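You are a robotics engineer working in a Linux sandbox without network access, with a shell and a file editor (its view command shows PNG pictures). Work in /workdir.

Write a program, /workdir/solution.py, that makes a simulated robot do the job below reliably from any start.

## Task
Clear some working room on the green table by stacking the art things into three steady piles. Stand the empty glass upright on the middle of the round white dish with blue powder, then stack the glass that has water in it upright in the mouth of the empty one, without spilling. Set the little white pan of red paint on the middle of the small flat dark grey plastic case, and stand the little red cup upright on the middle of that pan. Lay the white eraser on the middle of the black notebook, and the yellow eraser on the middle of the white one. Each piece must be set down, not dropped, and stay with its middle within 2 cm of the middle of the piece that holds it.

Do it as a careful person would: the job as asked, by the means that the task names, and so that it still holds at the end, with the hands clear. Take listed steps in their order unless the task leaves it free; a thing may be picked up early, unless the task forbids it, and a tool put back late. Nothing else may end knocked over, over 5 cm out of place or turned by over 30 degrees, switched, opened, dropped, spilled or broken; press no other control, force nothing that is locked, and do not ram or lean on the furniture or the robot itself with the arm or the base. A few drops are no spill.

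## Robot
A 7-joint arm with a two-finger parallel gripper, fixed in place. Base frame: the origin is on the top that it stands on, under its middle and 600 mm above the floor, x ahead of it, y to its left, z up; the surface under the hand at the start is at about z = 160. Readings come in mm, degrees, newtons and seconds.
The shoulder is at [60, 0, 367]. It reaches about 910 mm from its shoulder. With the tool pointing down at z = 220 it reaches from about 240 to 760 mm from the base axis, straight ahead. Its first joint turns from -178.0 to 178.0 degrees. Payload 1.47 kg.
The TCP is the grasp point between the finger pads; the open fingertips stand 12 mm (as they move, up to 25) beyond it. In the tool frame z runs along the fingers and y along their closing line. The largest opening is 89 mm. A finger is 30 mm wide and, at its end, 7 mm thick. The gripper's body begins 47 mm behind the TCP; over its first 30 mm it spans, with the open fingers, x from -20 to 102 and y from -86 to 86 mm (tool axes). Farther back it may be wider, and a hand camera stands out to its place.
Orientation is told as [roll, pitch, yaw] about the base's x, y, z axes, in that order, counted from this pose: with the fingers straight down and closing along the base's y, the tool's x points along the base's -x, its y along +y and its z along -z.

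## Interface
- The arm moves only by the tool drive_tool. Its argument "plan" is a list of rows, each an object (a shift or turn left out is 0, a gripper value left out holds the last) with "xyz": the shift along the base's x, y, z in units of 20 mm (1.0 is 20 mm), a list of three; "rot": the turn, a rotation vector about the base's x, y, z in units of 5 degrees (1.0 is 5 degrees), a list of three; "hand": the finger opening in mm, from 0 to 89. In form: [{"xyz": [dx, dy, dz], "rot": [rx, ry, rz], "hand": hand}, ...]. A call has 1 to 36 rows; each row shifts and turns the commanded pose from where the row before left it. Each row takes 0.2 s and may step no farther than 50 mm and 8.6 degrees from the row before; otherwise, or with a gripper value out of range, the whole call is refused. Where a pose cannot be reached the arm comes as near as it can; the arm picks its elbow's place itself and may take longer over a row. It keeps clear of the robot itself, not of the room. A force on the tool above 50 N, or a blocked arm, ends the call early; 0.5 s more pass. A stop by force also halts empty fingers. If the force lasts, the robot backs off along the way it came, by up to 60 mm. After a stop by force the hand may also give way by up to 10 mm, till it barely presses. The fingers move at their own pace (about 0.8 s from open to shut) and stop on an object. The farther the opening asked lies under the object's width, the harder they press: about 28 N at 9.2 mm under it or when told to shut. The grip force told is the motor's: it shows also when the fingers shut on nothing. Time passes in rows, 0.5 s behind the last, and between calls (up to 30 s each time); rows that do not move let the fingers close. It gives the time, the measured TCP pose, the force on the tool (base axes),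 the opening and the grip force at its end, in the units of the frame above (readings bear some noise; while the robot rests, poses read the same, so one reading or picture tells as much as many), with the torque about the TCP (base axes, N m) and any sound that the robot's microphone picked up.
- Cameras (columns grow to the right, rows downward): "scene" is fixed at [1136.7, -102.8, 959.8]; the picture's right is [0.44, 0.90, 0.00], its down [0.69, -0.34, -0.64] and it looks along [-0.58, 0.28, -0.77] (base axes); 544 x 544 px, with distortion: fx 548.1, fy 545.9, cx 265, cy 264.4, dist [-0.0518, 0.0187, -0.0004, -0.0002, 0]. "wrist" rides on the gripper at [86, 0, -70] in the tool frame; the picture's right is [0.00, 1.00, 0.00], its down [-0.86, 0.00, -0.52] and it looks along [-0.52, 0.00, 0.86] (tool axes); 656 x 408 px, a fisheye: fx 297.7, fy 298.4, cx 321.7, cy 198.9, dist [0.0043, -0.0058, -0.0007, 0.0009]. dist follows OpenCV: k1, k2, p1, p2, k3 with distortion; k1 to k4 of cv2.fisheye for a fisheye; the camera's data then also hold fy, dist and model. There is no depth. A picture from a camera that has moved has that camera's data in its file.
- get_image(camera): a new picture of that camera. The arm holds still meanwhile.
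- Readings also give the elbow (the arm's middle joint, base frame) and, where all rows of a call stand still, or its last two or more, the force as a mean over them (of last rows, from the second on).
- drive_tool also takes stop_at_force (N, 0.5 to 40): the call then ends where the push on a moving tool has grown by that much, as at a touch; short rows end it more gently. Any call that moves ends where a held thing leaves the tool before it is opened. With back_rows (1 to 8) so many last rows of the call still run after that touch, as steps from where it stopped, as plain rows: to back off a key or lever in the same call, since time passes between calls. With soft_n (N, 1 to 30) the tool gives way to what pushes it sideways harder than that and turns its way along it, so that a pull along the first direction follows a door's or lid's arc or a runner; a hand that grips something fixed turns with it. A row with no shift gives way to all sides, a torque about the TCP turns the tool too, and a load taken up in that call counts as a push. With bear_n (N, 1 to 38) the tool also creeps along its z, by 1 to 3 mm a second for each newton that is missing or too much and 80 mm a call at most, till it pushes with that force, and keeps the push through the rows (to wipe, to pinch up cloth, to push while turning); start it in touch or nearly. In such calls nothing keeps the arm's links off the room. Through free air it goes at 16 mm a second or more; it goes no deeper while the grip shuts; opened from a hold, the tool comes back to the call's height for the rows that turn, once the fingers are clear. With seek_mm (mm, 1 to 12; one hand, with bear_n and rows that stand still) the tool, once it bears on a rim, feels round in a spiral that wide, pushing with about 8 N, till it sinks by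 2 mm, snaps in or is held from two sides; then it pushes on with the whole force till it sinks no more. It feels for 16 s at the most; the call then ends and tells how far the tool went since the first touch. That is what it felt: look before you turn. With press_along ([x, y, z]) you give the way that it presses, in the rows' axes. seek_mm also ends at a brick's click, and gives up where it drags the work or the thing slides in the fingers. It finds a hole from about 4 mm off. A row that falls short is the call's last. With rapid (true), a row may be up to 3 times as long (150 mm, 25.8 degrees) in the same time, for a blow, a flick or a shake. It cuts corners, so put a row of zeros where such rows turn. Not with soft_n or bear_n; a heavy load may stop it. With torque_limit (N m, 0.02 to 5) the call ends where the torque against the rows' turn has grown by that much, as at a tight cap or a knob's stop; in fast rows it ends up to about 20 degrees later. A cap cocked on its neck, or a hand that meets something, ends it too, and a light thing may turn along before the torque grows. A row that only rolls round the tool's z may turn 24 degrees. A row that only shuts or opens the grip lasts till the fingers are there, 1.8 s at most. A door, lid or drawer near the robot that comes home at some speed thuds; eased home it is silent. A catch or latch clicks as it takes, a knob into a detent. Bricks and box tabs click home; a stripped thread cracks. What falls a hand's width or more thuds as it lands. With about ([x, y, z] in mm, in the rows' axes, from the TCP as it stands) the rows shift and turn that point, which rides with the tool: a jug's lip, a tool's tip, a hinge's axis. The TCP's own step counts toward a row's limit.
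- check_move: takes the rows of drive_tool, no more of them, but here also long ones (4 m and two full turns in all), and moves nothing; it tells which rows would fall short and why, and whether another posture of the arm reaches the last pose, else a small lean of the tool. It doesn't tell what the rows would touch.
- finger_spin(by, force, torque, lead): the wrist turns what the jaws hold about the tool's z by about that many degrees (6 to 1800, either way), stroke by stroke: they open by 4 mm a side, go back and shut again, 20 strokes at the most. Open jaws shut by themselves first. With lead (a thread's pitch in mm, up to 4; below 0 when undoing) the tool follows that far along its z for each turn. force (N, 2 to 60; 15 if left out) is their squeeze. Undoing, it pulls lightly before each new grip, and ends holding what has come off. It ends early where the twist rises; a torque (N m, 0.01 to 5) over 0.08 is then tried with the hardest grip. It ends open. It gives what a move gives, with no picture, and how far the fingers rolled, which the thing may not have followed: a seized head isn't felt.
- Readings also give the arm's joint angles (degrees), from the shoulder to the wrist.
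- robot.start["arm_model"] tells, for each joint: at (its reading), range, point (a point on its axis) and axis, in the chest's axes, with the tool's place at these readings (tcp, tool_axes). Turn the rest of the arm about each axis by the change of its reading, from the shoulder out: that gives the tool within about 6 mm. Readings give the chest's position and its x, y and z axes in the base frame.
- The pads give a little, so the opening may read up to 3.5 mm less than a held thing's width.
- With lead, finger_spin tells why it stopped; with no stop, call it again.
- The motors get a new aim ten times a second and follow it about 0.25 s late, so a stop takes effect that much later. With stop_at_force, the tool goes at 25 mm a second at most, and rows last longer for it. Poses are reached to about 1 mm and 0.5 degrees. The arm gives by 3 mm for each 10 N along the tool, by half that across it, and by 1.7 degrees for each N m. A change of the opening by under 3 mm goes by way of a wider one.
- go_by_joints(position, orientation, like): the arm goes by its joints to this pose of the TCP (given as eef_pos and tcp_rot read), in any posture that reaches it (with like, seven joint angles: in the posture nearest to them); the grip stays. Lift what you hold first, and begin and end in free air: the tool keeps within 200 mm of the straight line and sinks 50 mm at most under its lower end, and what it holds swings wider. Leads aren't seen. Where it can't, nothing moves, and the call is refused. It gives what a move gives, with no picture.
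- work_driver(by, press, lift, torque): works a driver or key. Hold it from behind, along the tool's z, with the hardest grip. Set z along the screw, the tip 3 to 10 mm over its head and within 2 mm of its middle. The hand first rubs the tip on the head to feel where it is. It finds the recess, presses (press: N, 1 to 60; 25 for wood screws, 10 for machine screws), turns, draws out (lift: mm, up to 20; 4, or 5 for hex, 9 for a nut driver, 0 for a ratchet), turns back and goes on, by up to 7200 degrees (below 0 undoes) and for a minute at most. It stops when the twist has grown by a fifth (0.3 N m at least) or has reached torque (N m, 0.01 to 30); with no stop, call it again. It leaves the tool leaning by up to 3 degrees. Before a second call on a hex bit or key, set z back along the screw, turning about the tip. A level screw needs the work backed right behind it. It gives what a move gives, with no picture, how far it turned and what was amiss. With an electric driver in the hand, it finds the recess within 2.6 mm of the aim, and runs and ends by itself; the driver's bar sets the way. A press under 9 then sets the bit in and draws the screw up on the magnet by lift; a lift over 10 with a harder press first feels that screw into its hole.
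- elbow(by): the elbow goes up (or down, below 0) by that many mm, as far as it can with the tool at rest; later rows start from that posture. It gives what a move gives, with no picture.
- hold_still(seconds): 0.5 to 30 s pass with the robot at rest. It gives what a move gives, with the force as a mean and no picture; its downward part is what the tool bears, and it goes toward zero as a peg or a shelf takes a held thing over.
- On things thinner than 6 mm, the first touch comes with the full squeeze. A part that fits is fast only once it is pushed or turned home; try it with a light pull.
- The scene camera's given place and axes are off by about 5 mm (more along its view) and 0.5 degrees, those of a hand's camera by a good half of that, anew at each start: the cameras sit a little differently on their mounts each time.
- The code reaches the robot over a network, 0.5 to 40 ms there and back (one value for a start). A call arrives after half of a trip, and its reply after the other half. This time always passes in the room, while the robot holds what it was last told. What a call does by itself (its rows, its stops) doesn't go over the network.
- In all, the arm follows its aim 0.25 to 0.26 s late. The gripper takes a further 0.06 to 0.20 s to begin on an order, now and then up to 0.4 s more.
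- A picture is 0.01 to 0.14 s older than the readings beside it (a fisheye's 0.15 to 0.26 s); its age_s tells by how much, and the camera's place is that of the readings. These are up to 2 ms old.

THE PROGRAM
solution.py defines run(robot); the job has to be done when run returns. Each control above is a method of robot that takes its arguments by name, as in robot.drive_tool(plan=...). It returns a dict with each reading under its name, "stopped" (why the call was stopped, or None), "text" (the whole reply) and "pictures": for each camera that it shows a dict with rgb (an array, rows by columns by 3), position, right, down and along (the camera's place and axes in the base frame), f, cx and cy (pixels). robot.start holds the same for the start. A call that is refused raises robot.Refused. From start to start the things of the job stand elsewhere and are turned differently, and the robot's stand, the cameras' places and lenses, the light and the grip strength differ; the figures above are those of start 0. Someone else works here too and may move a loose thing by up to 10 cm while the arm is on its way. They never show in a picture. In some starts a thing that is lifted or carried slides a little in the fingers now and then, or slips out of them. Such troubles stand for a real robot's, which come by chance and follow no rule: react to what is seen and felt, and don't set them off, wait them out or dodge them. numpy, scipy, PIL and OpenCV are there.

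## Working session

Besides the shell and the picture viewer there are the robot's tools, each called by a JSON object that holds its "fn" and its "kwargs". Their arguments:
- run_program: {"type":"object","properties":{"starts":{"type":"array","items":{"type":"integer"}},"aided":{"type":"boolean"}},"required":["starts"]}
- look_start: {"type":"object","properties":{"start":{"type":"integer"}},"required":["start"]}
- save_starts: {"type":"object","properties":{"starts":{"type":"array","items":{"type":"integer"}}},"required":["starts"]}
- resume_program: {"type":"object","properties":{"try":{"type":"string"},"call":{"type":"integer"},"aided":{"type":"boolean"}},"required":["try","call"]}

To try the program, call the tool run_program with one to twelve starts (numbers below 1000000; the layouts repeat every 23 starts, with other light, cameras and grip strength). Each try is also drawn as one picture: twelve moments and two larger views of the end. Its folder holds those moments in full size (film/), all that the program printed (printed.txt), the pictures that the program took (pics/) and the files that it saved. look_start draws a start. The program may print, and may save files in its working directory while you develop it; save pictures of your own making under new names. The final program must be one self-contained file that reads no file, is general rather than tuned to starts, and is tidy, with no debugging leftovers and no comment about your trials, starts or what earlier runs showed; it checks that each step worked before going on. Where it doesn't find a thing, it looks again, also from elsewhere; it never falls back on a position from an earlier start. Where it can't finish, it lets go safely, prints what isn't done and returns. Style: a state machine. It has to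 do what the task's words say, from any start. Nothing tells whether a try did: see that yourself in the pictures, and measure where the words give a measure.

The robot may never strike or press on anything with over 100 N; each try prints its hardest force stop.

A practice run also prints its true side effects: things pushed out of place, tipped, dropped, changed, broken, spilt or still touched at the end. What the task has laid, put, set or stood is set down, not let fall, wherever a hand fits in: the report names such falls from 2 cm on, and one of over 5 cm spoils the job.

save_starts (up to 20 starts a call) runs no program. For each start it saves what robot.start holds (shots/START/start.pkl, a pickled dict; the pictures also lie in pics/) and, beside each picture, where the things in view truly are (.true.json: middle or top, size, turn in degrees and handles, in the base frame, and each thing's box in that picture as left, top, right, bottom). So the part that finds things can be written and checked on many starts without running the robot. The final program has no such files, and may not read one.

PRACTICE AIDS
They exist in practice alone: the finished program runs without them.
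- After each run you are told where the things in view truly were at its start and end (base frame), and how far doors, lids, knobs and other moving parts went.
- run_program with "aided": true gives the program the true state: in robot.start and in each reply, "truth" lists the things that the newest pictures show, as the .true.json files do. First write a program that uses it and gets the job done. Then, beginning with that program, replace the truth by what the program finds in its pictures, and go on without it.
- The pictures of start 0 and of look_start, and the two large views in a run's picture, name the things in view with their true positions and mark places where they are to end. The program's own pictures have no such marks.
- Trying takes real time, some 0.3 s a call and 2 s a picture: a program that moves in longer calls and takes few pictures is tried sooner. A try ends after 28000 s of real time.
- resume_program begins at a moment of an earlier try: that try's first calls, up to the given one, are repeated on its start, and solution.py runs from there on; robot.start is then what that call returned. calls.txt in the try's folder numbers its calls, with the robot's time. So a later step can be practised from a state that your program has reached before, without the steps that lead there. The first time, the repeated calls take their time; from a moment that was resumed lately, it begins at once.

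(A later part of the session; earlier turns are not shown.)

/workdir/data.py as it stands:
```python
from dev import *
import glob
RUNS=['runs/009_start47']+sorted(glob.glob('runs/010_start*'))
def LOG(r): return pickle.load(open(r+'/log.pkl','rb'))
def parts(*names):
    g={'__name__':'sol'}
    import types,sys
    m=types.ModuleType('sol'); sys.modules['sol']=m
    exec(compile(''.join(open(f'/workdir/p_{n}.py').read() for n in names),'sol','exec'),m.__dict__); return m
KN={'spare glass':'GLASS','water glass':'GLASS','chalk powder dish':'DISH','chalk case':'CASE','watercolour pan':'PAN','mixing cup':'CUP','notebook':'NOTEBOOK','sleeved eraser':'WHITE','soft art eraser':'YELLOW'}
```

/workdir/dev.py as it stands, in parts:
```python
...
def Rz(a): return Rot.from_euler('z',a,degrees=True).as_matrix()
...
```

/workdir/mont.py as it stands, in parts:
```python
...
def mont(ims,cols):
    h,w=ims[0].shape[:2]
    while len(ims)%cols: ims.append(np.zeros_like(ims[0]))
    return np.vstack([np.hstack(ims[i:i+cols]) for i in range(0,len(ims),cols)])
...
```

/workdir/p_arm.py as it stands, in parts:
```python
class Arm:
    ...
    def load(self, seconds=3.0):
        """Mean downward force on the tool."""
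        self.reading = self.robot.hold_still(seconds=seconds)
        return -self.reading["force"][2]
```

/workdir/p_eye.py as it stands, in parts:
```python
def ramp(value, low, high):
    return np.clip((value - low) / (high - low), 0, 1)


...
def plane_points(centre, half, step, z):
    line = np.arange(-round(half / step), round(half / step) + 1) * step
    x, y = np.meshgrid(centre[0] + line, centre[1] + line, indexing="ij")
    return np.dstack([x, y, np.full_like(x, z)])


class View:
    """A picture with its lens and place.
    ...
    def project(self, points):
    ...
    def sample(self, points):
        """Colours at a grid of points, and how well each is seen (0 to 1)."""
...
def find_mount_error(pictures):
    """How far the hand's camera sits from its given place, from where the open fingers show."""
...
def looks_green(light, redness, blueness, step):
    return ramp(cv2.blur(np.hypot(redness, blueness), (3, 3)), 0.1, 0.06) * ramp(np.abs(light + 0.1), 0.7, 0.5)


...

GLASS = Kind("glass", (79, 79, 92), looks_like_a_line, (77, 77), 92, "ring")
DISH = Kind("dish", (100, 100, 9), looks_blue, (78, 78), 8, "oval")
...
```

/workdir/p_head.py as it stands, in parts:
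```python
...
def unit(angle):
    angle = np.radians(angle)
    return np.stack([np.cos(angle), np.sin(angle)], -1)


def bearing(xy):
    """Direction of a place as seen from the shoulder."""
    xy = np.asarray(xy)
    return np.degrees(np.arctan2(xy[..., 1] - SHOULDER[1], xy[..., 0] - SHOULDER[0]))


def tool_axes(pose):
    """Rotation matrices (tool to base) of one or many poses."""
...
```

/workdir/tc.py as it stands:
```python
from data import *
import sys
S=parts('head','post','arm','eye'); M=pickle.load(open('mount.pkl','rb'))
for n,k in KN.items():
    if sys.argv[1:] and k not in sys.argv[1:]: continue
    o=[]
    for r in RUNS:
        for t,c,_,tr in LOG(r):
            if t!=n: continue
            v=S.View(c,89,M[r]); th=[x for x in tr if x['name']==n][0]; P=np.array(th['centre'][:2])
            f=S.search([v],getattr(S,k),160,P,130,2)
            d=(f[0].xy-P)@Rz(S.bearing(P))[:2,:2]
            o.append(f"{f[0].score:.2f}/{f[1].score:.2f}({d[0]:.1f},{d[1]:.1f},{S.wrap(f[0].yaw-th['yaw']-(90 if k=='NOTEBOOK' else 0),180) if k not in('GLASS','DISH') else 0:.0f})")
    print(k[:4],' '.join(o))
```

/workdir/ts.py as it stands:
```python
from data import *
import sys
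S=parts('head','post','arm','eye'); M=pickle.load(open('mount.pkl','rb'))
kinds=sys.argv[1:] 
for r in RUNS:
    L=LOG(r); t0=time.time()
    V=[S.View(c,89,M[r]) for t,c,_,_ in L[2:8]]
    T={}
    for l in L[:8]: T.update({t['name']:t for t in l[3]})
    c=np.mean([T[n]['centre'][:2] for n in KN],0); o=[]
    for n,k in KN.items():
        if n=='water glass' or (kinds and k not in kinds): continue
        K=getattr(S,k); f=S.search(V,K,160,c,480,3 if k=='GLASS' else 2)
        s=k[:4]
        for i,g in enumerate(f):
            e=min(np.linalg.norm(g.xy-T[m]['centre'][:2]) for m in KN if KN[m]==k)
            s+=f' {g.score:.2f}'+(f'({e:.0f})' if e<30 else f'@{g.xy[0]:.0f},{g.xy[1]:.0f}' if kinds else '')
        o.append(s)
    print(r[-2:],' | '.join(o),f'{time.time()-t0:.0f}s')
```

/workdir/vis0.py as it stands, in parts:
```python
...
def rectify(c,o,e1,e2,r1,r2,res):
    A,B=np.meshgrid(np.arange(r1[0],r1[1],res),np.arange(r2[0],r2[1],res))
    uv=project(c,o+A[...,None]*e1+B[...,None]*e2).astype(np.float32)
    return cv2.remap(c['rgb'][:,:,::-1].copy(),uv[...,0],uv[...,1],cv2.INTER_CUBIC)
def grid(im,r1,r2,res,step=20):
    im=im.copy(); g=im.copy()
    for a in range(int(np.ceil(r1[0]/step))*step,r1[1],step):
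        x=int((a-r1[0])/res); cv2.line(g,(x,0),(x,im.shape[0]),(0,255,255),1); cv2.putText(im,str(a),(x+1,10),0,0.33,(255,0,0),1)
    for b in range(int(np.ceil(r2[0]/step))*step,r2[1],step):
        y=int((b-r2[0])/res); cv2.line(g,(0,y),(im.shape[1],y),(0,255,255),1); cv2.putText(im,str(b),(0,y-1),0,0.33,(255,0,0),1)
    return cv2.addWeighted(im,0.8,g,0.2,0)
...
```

View /workdir/v/a.png

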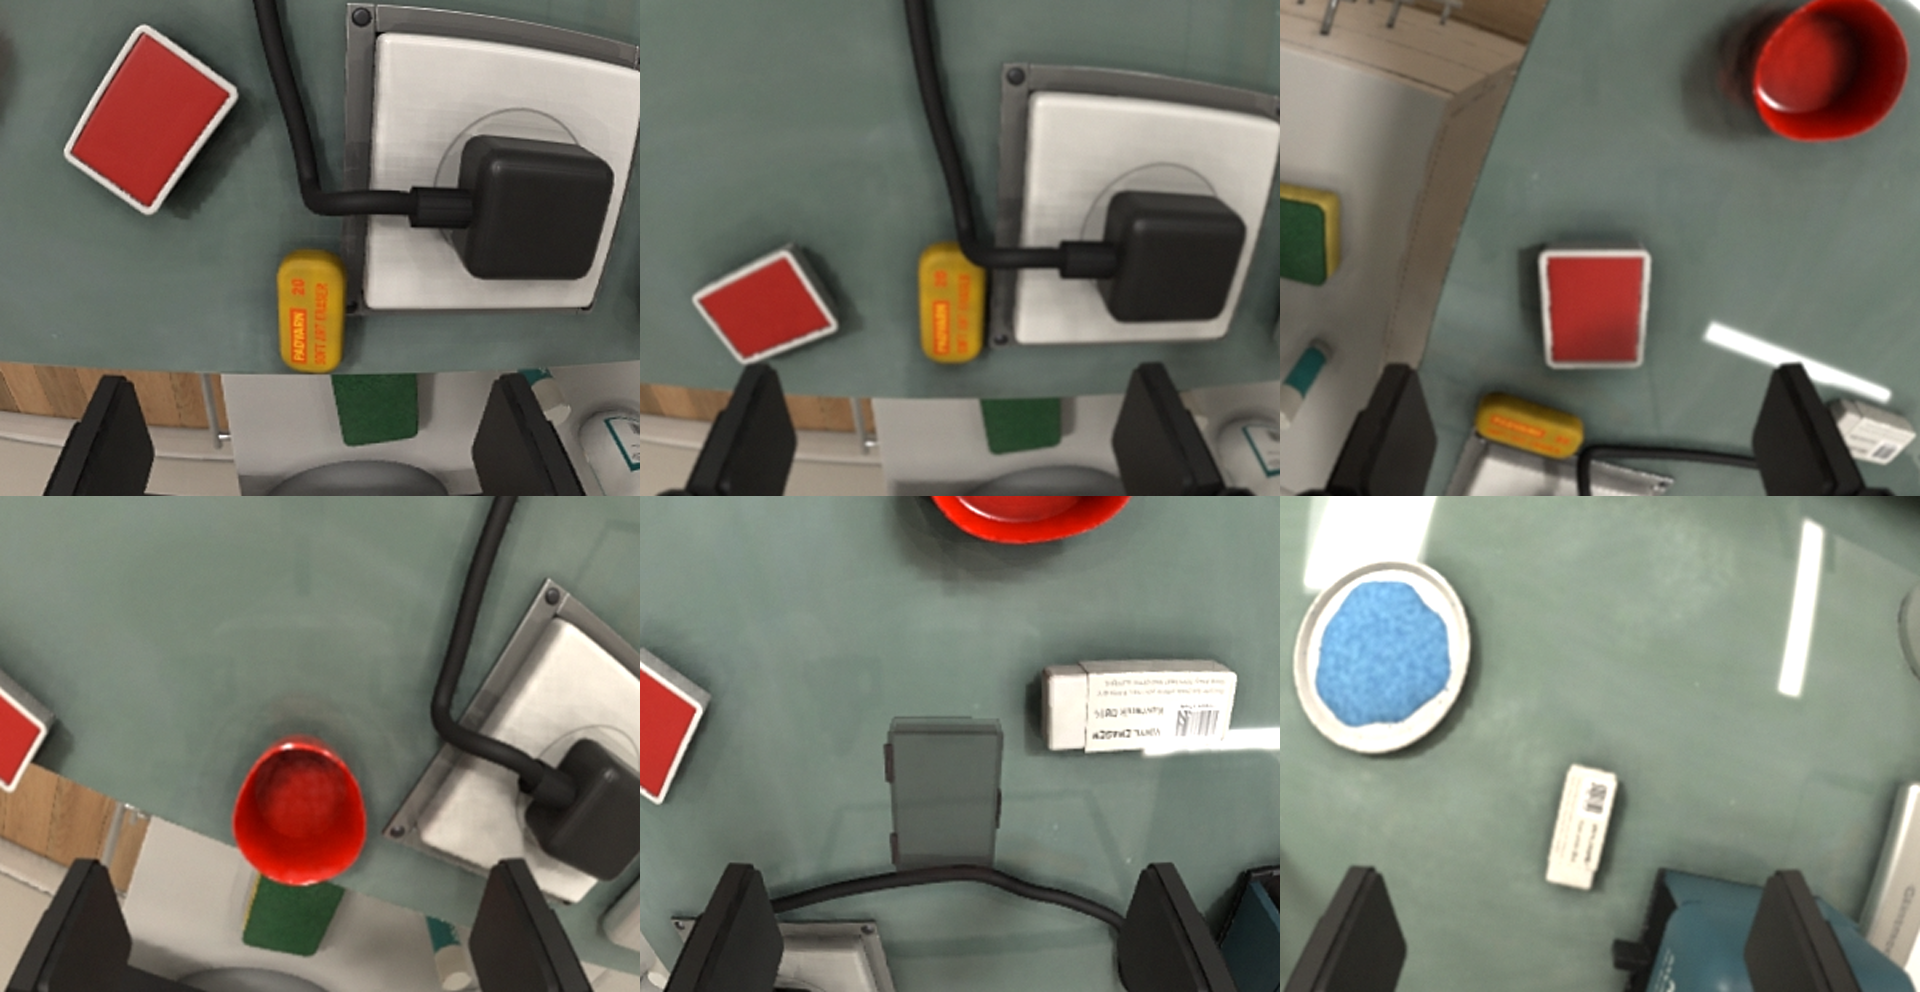

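```bash
cd /workdir && cat > t.py <<'E'
from data import *
B=pickle.load(open('ba.pkl','rb')); S=parts('head','post','arm','eye')
def fix(c,x):
    v=S.View(c); c=dict(c); A=Rot.from_rotvec(x[3:6],degrees=True).apply(S.CAMERA_AXES_ON_TOOL)@v.tool_axes.T
    c.update(position=v.origin+v.tool_axes@x[:3],right=A[0],down=A[1],along=A[2]); return c
out=[]
r=RUNS[0]; L=LOG(r)
for t,c,_,tr in L:
    if t in('soft art eraser','watercolour pan') or (t=='start' and c['model']=='fisheye'):
        c=fix(c,B[r]); print(t,c['position'])
        im=rectify(c,np.array([0,0,160.]),np.array([1.,0,0]),np.array([0,1.,0]),(370,510),(-60,90),.22)
        out.append(grid(np.clip(im*1.4,0,255).astype(np.uint8),(370,510),(-60,90),.22,10))
cv2.imwrite('v/a.png',mont(out,3))
E
python t.py
```

```text
start [299.3 328.4 586.6]
watercolour pan [538.8  41.9 297. ]
soft art eraser [494.4  54.3 296.9]
```

View /workdir/v/a.png

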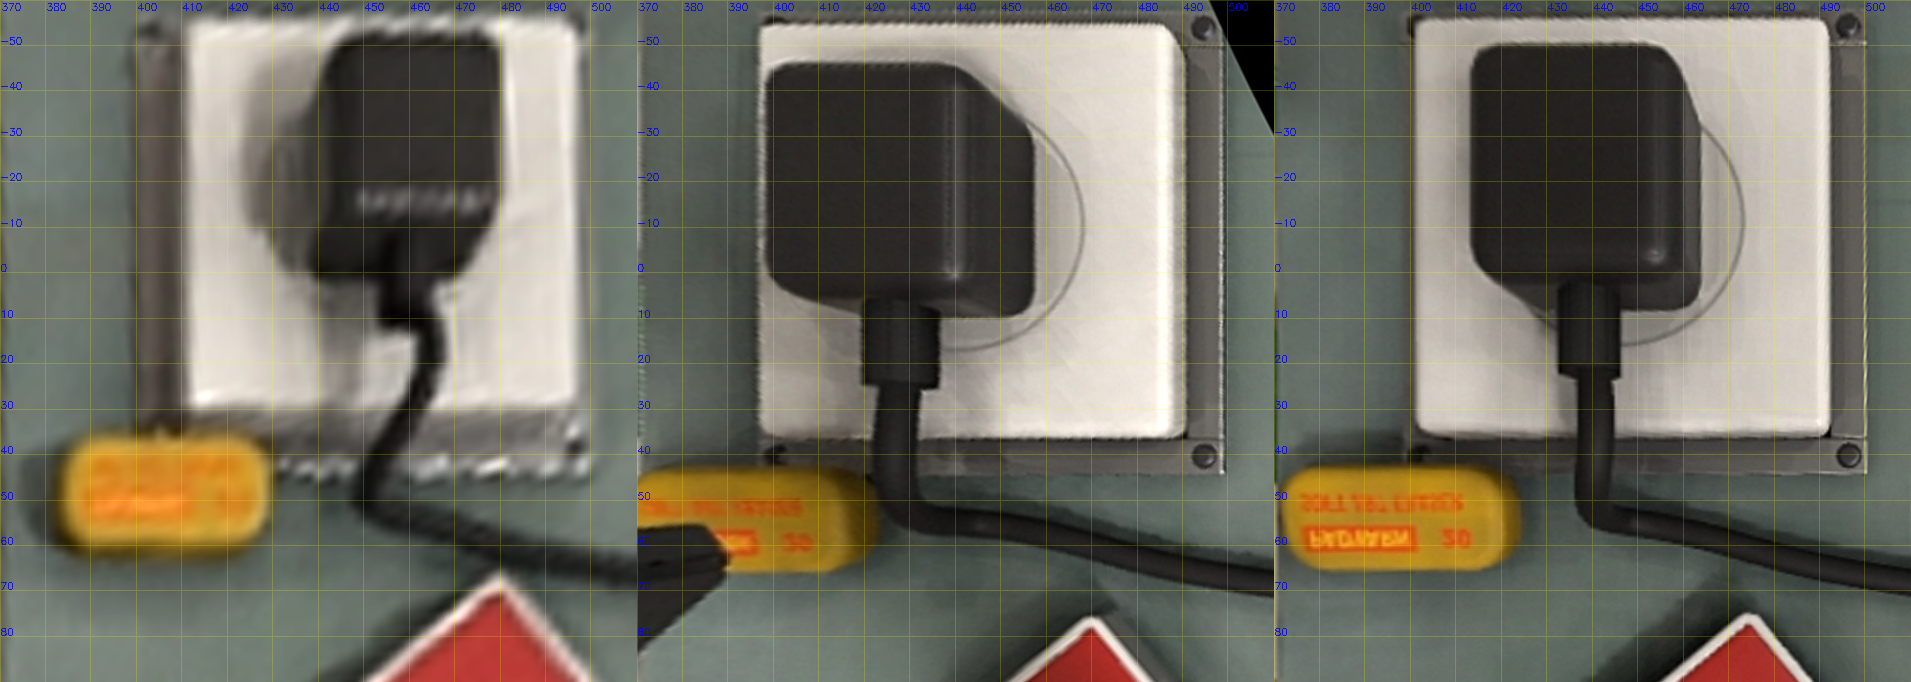

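```bash
cd /workdir && cat > t.py <<'E'
from data import *
S=parts('head','post','arm','eye'); M=pickle.load(open('mount.pkl','rb')); ramp=S.ramp
def teal(l,a,b): return np.maximum(ramp(b-a,.07,.13)*ramp(b-a,.5,.4)*ramp(l,.3,.1),0)
def dark(l,a,b): return ramp(l,-.55,-.75)*ramp(a,.5,.3)
def both(l,a,b): return np.maximum(teal(l,a,b),dark(l,a,b))
out=[]
for r in [RUNS[i] for i in(0,1,8)]:
    L=LOG(r); V=[S.View(c,89,M[r]) for t,c,_,_ in L[2:8]]
    T={}
    for l in L[:8]: T.update({t['name']:t for t in l[3]})
    c=np.array(T['electric pencil sharpener']['centre'][:2])*.95
    for f,z in[(both,8),(both,28),(both,60),(both,100),(teal,100)]:
        P=S.plane_points(c,390,2,160+z); tot=w=0
        for v in V:
            col,seen=v.sample(P); tot=tot+seen*f(*col.transpose(2,0,1)); w=w+seen
        e=tot/np.maximum(w,.5)
        im=np.dstack([e*255]*3).astype(np.uint8); im[e>.7]=(0,200,0)
        for n in('electric pencil sharpener','electric pencil sharpener plug'):
            t=T[n]; q=(np.array([[1,1,0],[1,-1,0],[-1,-1,0],[-1,1,0]])*t['size']/2)@Rz(t['yaw']).T+t['centre']
            cv2.polylines(im,[np.round((q[:,:2]-P[0,0,:2])[:,::-1]/2).astype(np.int32)],True,(0,0,255))
        out.append(im[::-1,::-1].copy())
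cv2.imwrite('v/a.png',mont(out,5))
E
python t.py
```

```text
(no output)
```

View /workdir/v/a.png

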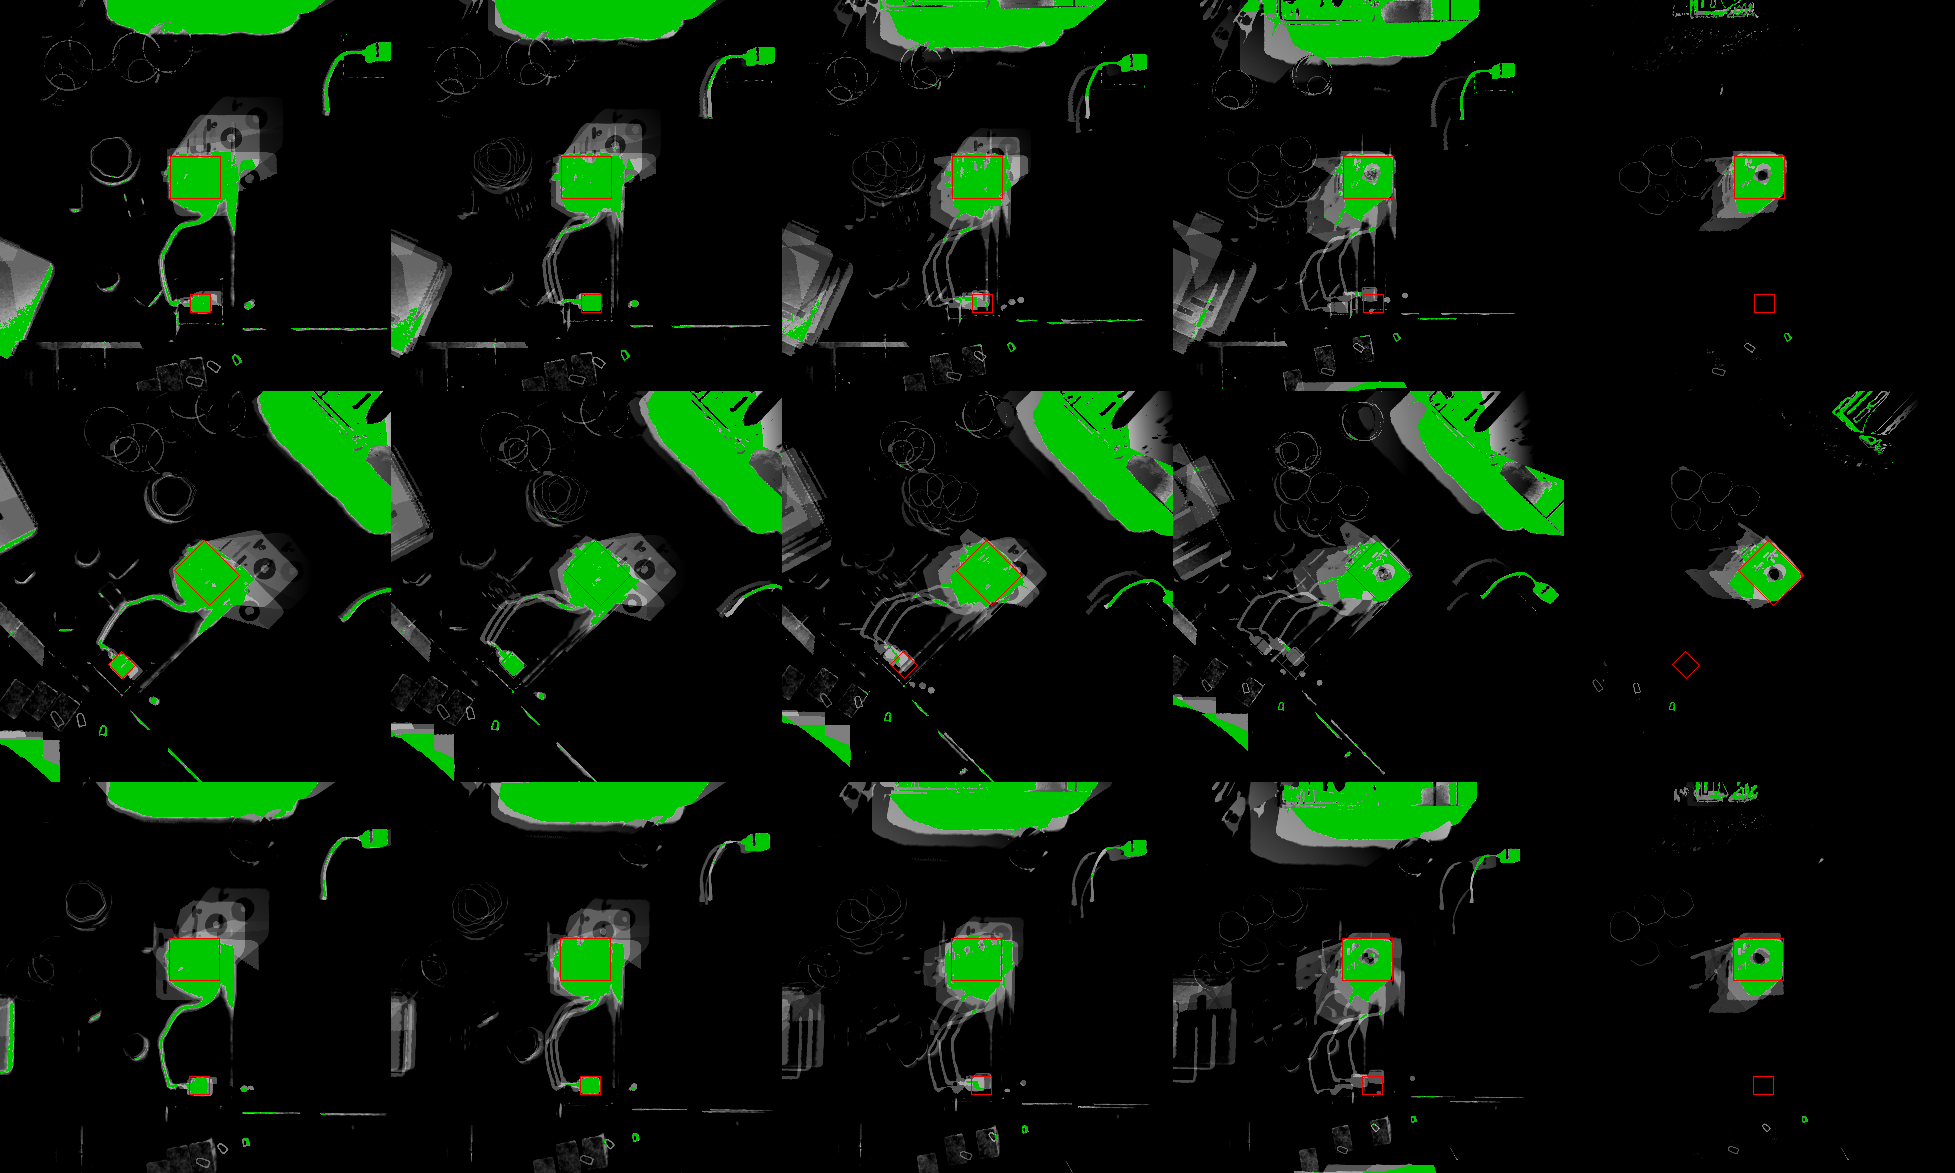

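```bash
cd /workdir && cat > t.py <<'E'
from data import *
out=[]
for r in('runs/006_start0','runs/007_start0'):
    for tag,c,last,tr in load(r):
        print(r[5:8],tag,last['eef_pos'],last['opening'],end=' | ')
E
python t.py
```

```text
006 survey [450.0, 199.9, 480.4] 88.9 | 006 spare glass far [625.1, 244.1, 403.6] 88.9 | 006 spare glass above [700.3, 275.3, 297.1] 88.9 | 006 spare glass at [698.6, 276.4, 235.9] 88.9 | 006 spare glass grip [698.7, 276.3, 236.2] 77.7 | 006 spare glass lifted [696.6, 276.9, 369.9] 77.7 | 006 spare glass over [856.3, 247.4, 371.9] 77.7 | 006 spare glass over2 [856.2, 246.7, 263.0] 77.7 | 006 spare glass over2 [856.2, 246.7, 263.0] 77.7 | 006 spare glass down [855.6, 244.3, 245.4] 77.7 | 006 spare glass down [855.6, 244.3, 245.4] 77.7 | 006 spare glass open [855.6, 244.3, 245.7] 88.8 | 006 spare glass done [853.3, 246.9, 398.7] 88.8 | 006 spare glass done [853.3, 246.9, 398.7] 88.8 | 006 water glass far [836.8, 42.3, 399.5] 88.8 | 006 water glass above [917.3, 49.8, 300.3] 88.8 | 006 water glass at [914.9, 53.2, 240.2] 88.8 | 006 water glass grip [914.2, 52.3, 240.0] 77.8 | 006 water glass lifted [914.3, 48.1, 371.6] 77.8 | 006 water glass over [857.2, 246.7, 369.7] 77.8 | 006 water glass over2 [855.2, 246.2, 348.1] 77.8 | 006 water glass over2 [855.2, 246.2, 348.1] 77.8 | 006 water glass down [855.9, 246.4, 340.8] 77.8 | 006 water glass down [855.9, 246.4, 340.8] 77.8 | 006 water glass open [855.9, 246.4, 341.0] 89.3 | 006 water glass done [853.6, 245.4, 399.7] 89.3 | 006 water glass done [853.6, 245.4, 399.7] 89.3 | 006 watercolour pan above [411.1, 100.8, 291.7] 54.2 | 006 watercolour pan near [410.4, 99.6, 231.3] 54.2 | 006 watercolour pan at [406.8, 99.9, 185.5] 54.2 | 006 watercolour pan lifted [407.4, 101.9, 299.1] 31.9 | 006 watercolour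 pan over [587.6, 262.6, 219.5] 31.9 | 006 watercolour pan done [586.0, 263.2, 299.4] 47.4 | 006 mixing cup above [443.2, 222.0, 289.2] 61.3 | 006 mixing cup near [440.9, 222.2, 229.2] 61.3 | 006 mixing cup at [439.8, 224.6, 193.1] 61.3 | 006 mixing cup lifted [437.4, 224.7, 300.2] 38.0 | 006 mixing cup over [588.3, 262.9, 235.9] 38.0 | 006 mixing cup done [587.9, 263.1, 300.2] 54.2 | 006 sleeved eraser above [704.1, 198.5, 290.6] 45.8 | 006 sleeved eraser near [707.4, 204.2, 227.2] 45.8 | 006 sleeved eraser at [704.8, 196.4, 189.5] 45.8 | 006 sleeved eraser lifted [707.0, 199.7, 299.0] 24.0 | 006 sleeved eraser over [475.2, 431.0, 220.2] 24.0 | 006 sleeved eraser done [475.7, 430.1, 299.2] 39.4 | 006 soft art eraser above [449.9, 285.0, 290.0] 44.4 | 006 soft art eraser near [455.1, 276.5, 232.7] 44.4 | 006 soft art eraser at [452.2, 281.3, 183.7] 44.4 | 006 soft art eraser lifted [451.0, 281.8, 297.9] 21.4 | 006 soft art eraser over [473.4, 431.0, 230.8] 21.4 | 006 soft art eraser done [473.5, 429.9, 299.4] 37.1 | 006 end [473.5, 429.9, 299.4] 37.1 | 007 t [855.1, 245.9, 346.0] 77.7 | 007 t [852.6, 245.0, 345.7] 77.7 | 007 t [852.4, 244.2, 346.9] 77.7 | 007 stop [853.2, 244.3, 323.0] 77.7 | 007 stop2 [853.2, 244.4, 322.2] 77.7 | 007 s [853.2, 244.4, 322.2] 77.7 | 007 open [853.5, 244.5, 322.6] 88.8 | 007 up [852.9, 243.4, 391.6] 88.8 | 007 later [852.9, 243.4, 391.6] 88.8 | 007 s [852.9, 243.4, 391.6] 88.8 | 
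```

```bash
cd /workdir && cat > t.py <<'E'
from data import *
out=[]
A=[x for x in load('runs/006_start0') if x[1]['model']=='fisheye']; B=[x for x in load('runs/007_start0') if x[1]['model']=='fisheye']
sel=[x for x in A if x[0] in('spare glass over2','spare glass open','spare glass done','water glass lifted','water glass over2')]+[B[1],B[3],B[6]]
for tag,c,last,tr in sel:
    im=c['rgb'][140:408,185:465,::-1]; im=cv2.resize(np.clip(im*1.5,0,255).astype(np.uint8),None,fx=1.75,fy=1.75,interpolation=cv2.INTER_CUBIC)
    cv2.putText(im,tag,(4,16),0,.6,(0,255,255),1); out.append(im)
cv2.imwrite('v/a.png',mont(out,4))
E
python t.py
```

```text
(no output)
```

View /workdir/v/a.png

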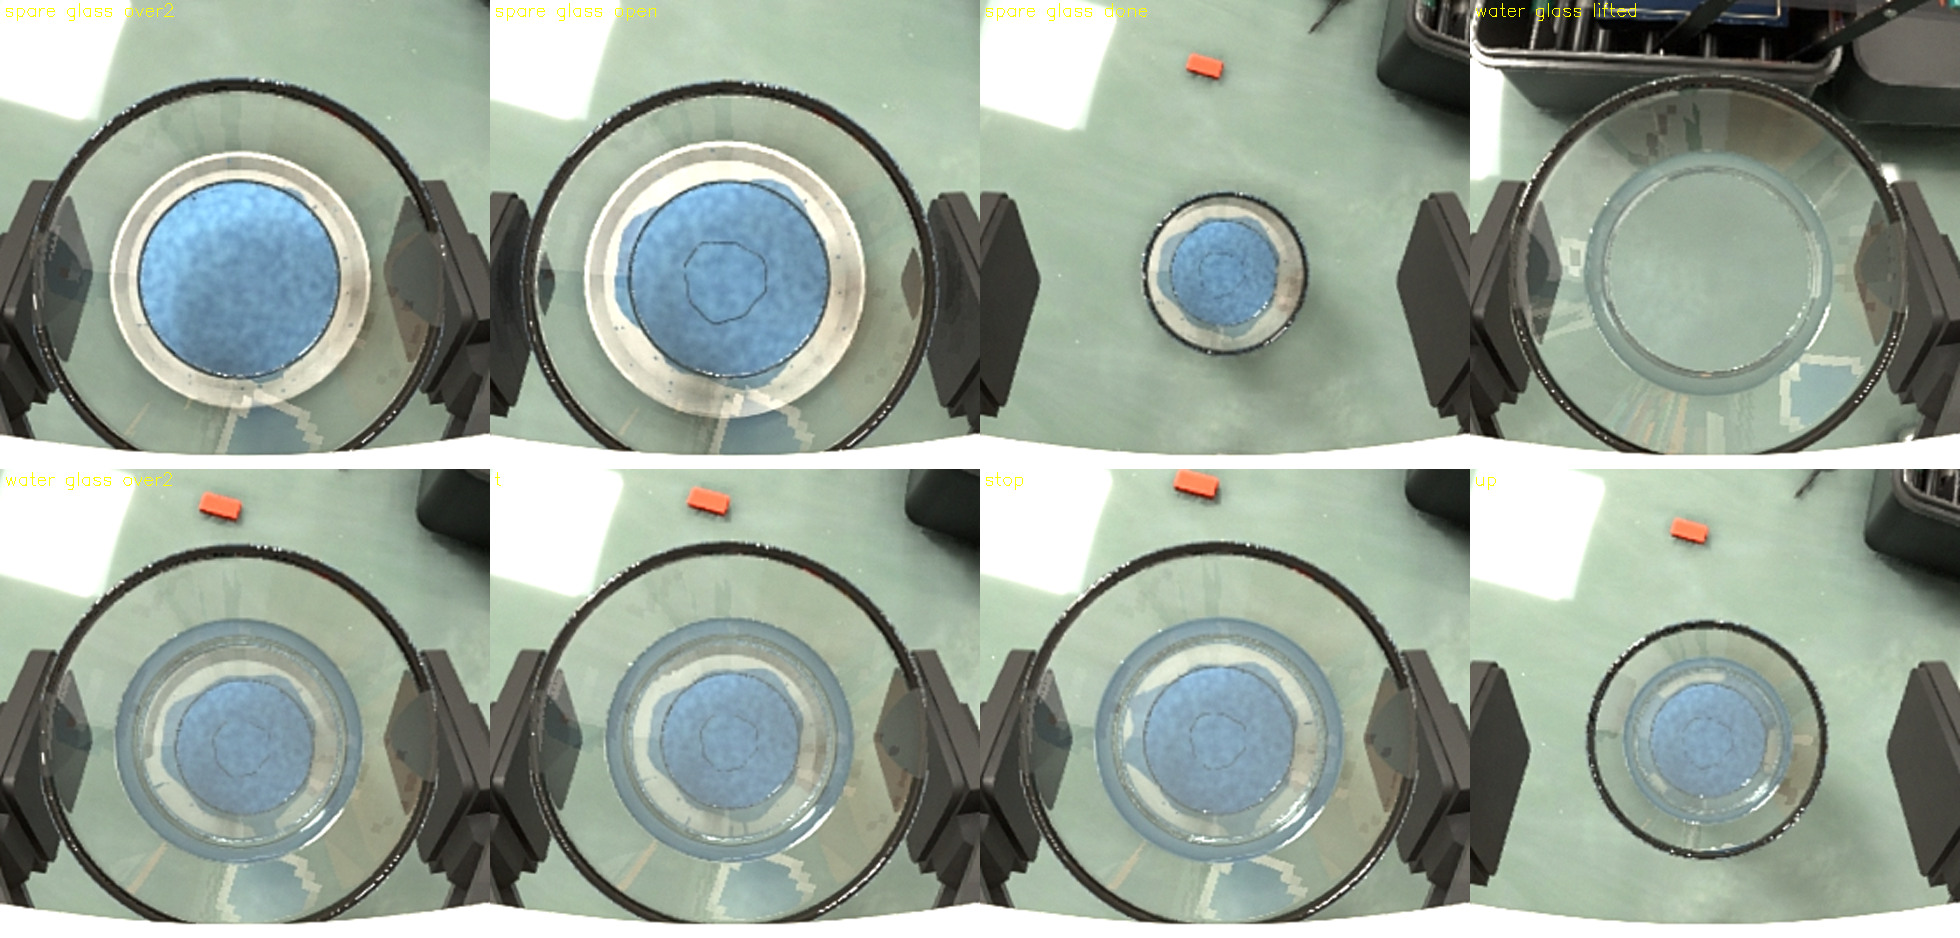

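```bash
cd /workdir
cat >> p_eye.py <<'E'


def dark_line(colours):
    return ndimage.gaussian_filter1d(colours[..., 0], 7, axis=1, order=2)


def water_edge(colours):
    return -ndimage.gaussian_filter1d(colours[..., 2] - colours[..., 1] - 0.3 * colours[..., 0], 6, axis=1, order=1)


def fit_circle(view, centre, radius, response, reach):
    """Fits a level circle to where the response peaks along its spokes; None if too few agree."""
    spokes, centre = unit(np.arange(0, 360, 4)), np.array(centre, float)
    for reach in (reach, 1.5):
        radii = radius + np.arange(-reach - 3, reach + 3, 0.1)
        points = centre + np.pad(spokes[:, None] * radii[:, None], [(0, 0), (0, 0), (0, 1)])
        colours, seen = view.sample(points)
        peaks = radii[30 + response(colours)[:, 30:-30].argmax(1)]
        used = seen[:, 30:-30].min(1) > 0
        if used.mean() < 0.4:
            return None
        basis = np.c_[spokes, np.ones(len(spokes))][used]
        fit = np.array([0, 0, np.median(peaks[used])])
        for scale in (1.5, 0.3):
            fit = least_squares(lambda x: basis @ x - peaks[used], fit, loss="cauchy", f_scale=scale).x
        centre[:2] += fit[:2]
        radius = fit[2]
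    agreeing = np.abs(basis @ fit - peaks[used]) < 0.6
    return (centre, radius) if agreeing.mean() > 0.5 else None


def measure_rim(view, centre, reach=5):
    """The middle of a glass's rim in space; its distance follows from how large it shows."""
    circle = fit_circle(view, centre, RIM_RADIUS, dark_line, reach)
    return None if circle is None else view.origin + (circle[0] - view.origin) * RIM_RADIUS / circle[1]


def wateriness(views, xy, foot):
    """How blue the inside of a glass shows at the height of the water."""
    points = plane_points(xy, 32, 1.5, foot + WATER_DEPTH)
    inside = np.linalg.norm(points[..., :2] - xy, axis=-1) < 32
    samples = [view.sample(points) for view in views]
    tints = [np.median((colours[..., 2] - colours[..., 1])[inside]) for colours, seen in samples if seen.mean() > 0.6]
    return np.median(tints) if tints else 0.0
E
sed -i 's/^GLASS = Kind/RIM_RADIUS, WATER_DEPTH = 38.5, 33.0\nGLASS = Kind/' p_eye.py
cat > t.py <<'E'
from data import *
S=parts('head','post','arm','eye'); M=pickle.load(open('mount.pkl','rb')); np.set_printoptions(precision=2)
for r in RUNS:
    L=LOG(r); V=[S.View(c,89,M[r]) for t,c,_,_ in L[2:8]]; o=[]
    for n in('spare glass','water glass'):
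        t,c,_,tr=[l for l in L if l[0]==n][0]; P=np.array([x for x in tr if x['name']==n][0]['centre'][:2]); v=S.View(c,89,M[r])
        m=S.measure_rim(v,[*(P+2),252]); w=S.fit_circle(v,[*P,193],34,S.water_edge,4)
        o.append(f"{S.wateriness(V,P,160):.3f} {S.wateriness([v],P,160):.3f} {m-[*P,252]} {w and (np.round(w[0][:2]-m[:2],2),round(w[1],1))}")
    print(r[-2:],' | '.join(o))
A=[x for x in load('runs/006_start0')+load('runs/007_start0') if x[1]['model']=='fisheye']
e=S.find_mount_error([x[1] for x in A if x[2]['opening']>88]); print(e)
for tag,c,last,tr in A:
    if not(77<last['opening']<79): continue
    v=S.View(c,78,e); p=np.array(last['eef_pos']); m=S.measure_rim(v,p+[0,0,13]); w=m is not None and S.fit_circle(v,m-[0,0,59],34,S.water_edge,4)
    print(tag,m is not None and m-v.tool_place,w and (w[0][:2]-m[:2],round(w[1],2)))
import json
o=[]
for s in range(40):
    p=pickle.load(open(f'shots/{s}/start.pkl','rb')); V=[S.View(x) for x in p['pictures'].values()]
    P=S.plane_points((0,0),1000,8,160); tot=w=0
    for v in V:
        col,seen=v.sample(P); tot=tot+seen*S.looks_green(*col.transpose(2,0,1).copy(),8); w=w+seen
    d=np.linalg.norm(P[...,:2]-[60,0],axis=-1); g=(tot/np.maximum(w,.5)>.5)&(d>300)&(d<900)
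    b=S.bearing(P[g]); o.append((round(np.median(b)),round(np.percentile(b,[3,97]).mean()),int(g.sum()/100)))
print(o)
E
python t.py
```

```text
47 -0.047 -0.037 [ 0.34  0.02 -2.19] (array([0.41, 0.41]), np.float64(31.1)) | -0.020 -0.002 [ 0.05 -0.09 -2.15] (array([ 0.12, -0.14]), np.float64(36.9))
48 -0.045 -0.038 [ 0.34  0.95 -2.59] (array([0.25, 1.71]), np.float64(32.3)) | -0.044 -0.021 [ 0.34  1.27 -1.66] (array([ 1.58, -0.8 ]), np.float64(36.9))
49 -0.034 -0.032 [ 0.33 -0.68 -1.74] (array([-1.54,  1.56]), np.float64(33.1)) | -0.009 -0.002 [ 0.42 -1.04 -2.34] (array([ 0.38, -0.14]), np.float64(36.8))
54 -0.040 -0.040 [ 0.06 -0.66 -0.64] None | -0.024 -0.014 [ 0.44 -0.56 -1.71] (array([1.5 , 0.43]), np.float64(36.9))
57 -0.033 -0.032 [-0.38 -1.01 -1.56] (array([ 0.16, -0.06]), np.float64(30.9)) | -0.008 -0.002 [-0.33 -0.98 -1.73] (array([-0.17,  0.29]), np.float64(37.1))
60 -0.047 -0.044 [-0.23 -0.88 -1.7 ] None | -0.026 -0.015 [-0.24 -0.65 -1.9 ] (array([-0.44, -0.19]), np.float64(36.9))
61 -0.036 -0.031 [0.51 0.77 0.51] None | -0.034 -0.019 [ 0.74  0.84 -1.24] (array([-1.67, -1.95]), np.float64(33.5))
63 -0.045 -0.037 [ 0.89  0.52 -0.23] None | -0.034 -0.020 [ 1.01  0.43 -1.49] (array([ 1.41, -0.25]), np.float64(37.0))
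66 -0.041 -0.044 [ 0.09 -0.41 -1.12] None | -0.027 -0.011 [ 0.18 -0.31 -1.52] (array([-0.07,  0.69]), np.float64(37.0))
[ 0.74  0.43 -0.39]
spare glass grip False False
spare glass lifted False False
spare glass over False False
spare glass over2 False False
spare glass down False False
water glass grip False False
water glass lifted False False
water glass over False False
water glass over2 False False
water glass down False False
t False False
t False False
t False False
stop False False
stop2 False False
[(16, 16, 41), (19, 17, 41), (-27, -29, 40), (23, 22, 38), (23, 22, 38), (20, 16, 44), (19, 15, 43), (18, 17, 41), (19, 15, 43), (20, 16, 41), (21, 19, 36), (20, 19, 39), (-28, -33, 41), (22, 19, 42), (22, 16, 39), (20, 16, 41), (21, 20, 37), (16, 15, 41), (25, 23, 31), (24, 25, 35), (23, 19, 39), (16, 17, 37), (18, 17, 43), (13, 10, 42), (18, 18, 41), (-25, -29, 40), (20, 17, 39), (20, 18, 42), (24, 18, 40), (22, 16, 38), (27, 26, 8), (20, 14, 43), (23, 14, 36), (19, 16, 41), (20, 20, 41), (-26, -26, 37), (20, 16, 43), (21, 20, 41), (23, 18, 35), (19, 19, 39)]
```

```bash
cd /workdir && cat > t.py <<'E'
from data import *
S=parts('head','post','arm','eye'); M=pickle.load(open('mount.pkl','rb')); np.set_printoptions(precision=2)
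A=[x for x in load('runs/006_start0')+load('runs/007_start0') if x[1]['model']=='fisheye']
e=S.find_mount_error([x[1] for x in A if x[2]['opening']>88])
out=[]
for tag,c,last,tr in A:
    if tag not in('water glass above','spare glass done','water glass lifted','water glass over2','spare glass lifted','water glass grip'): continue
    v=S.View(c,last['opening'],e); p=np.array(last['eef_pos'])
    P=p+[0,0,13] if last['opening']<80 else np.array([916,50,252.]) if 'water' in tag else np.array([853,245,261.])
    row=[]
    for dz,r0,r1 in((0,30,46),(-59,24,42)):
        rr=np.arange(r0,r1,.1); pts=P+[0,0,dz]+np.pad(S.unit(np.arange(0,360,1))[:,None]*rr[:,None],[(0,0),(0,0),(0,1)])
        uv=v.project(pts).astype(np.float32); im=cv2.remap(c['rgb'][:,:,::-1].copy(),uv,None,cv2.INTER_LINEAR)
        im=np.clip(im*1.5,0,255).astype(np.uint8); im[v.sample(pts)[1]==0,2]=200; row.append(im)
    im=np.hstack(row); cv2.putText(im,tag,(2,12),0,.5,(0,255,255)); out.append(im)
cv2.imwrite('v/a.png',cv2.resize(mont(out,3),None,fx=1.5,fy=1.2))
E
python t.py
```

```text
(no output)
```

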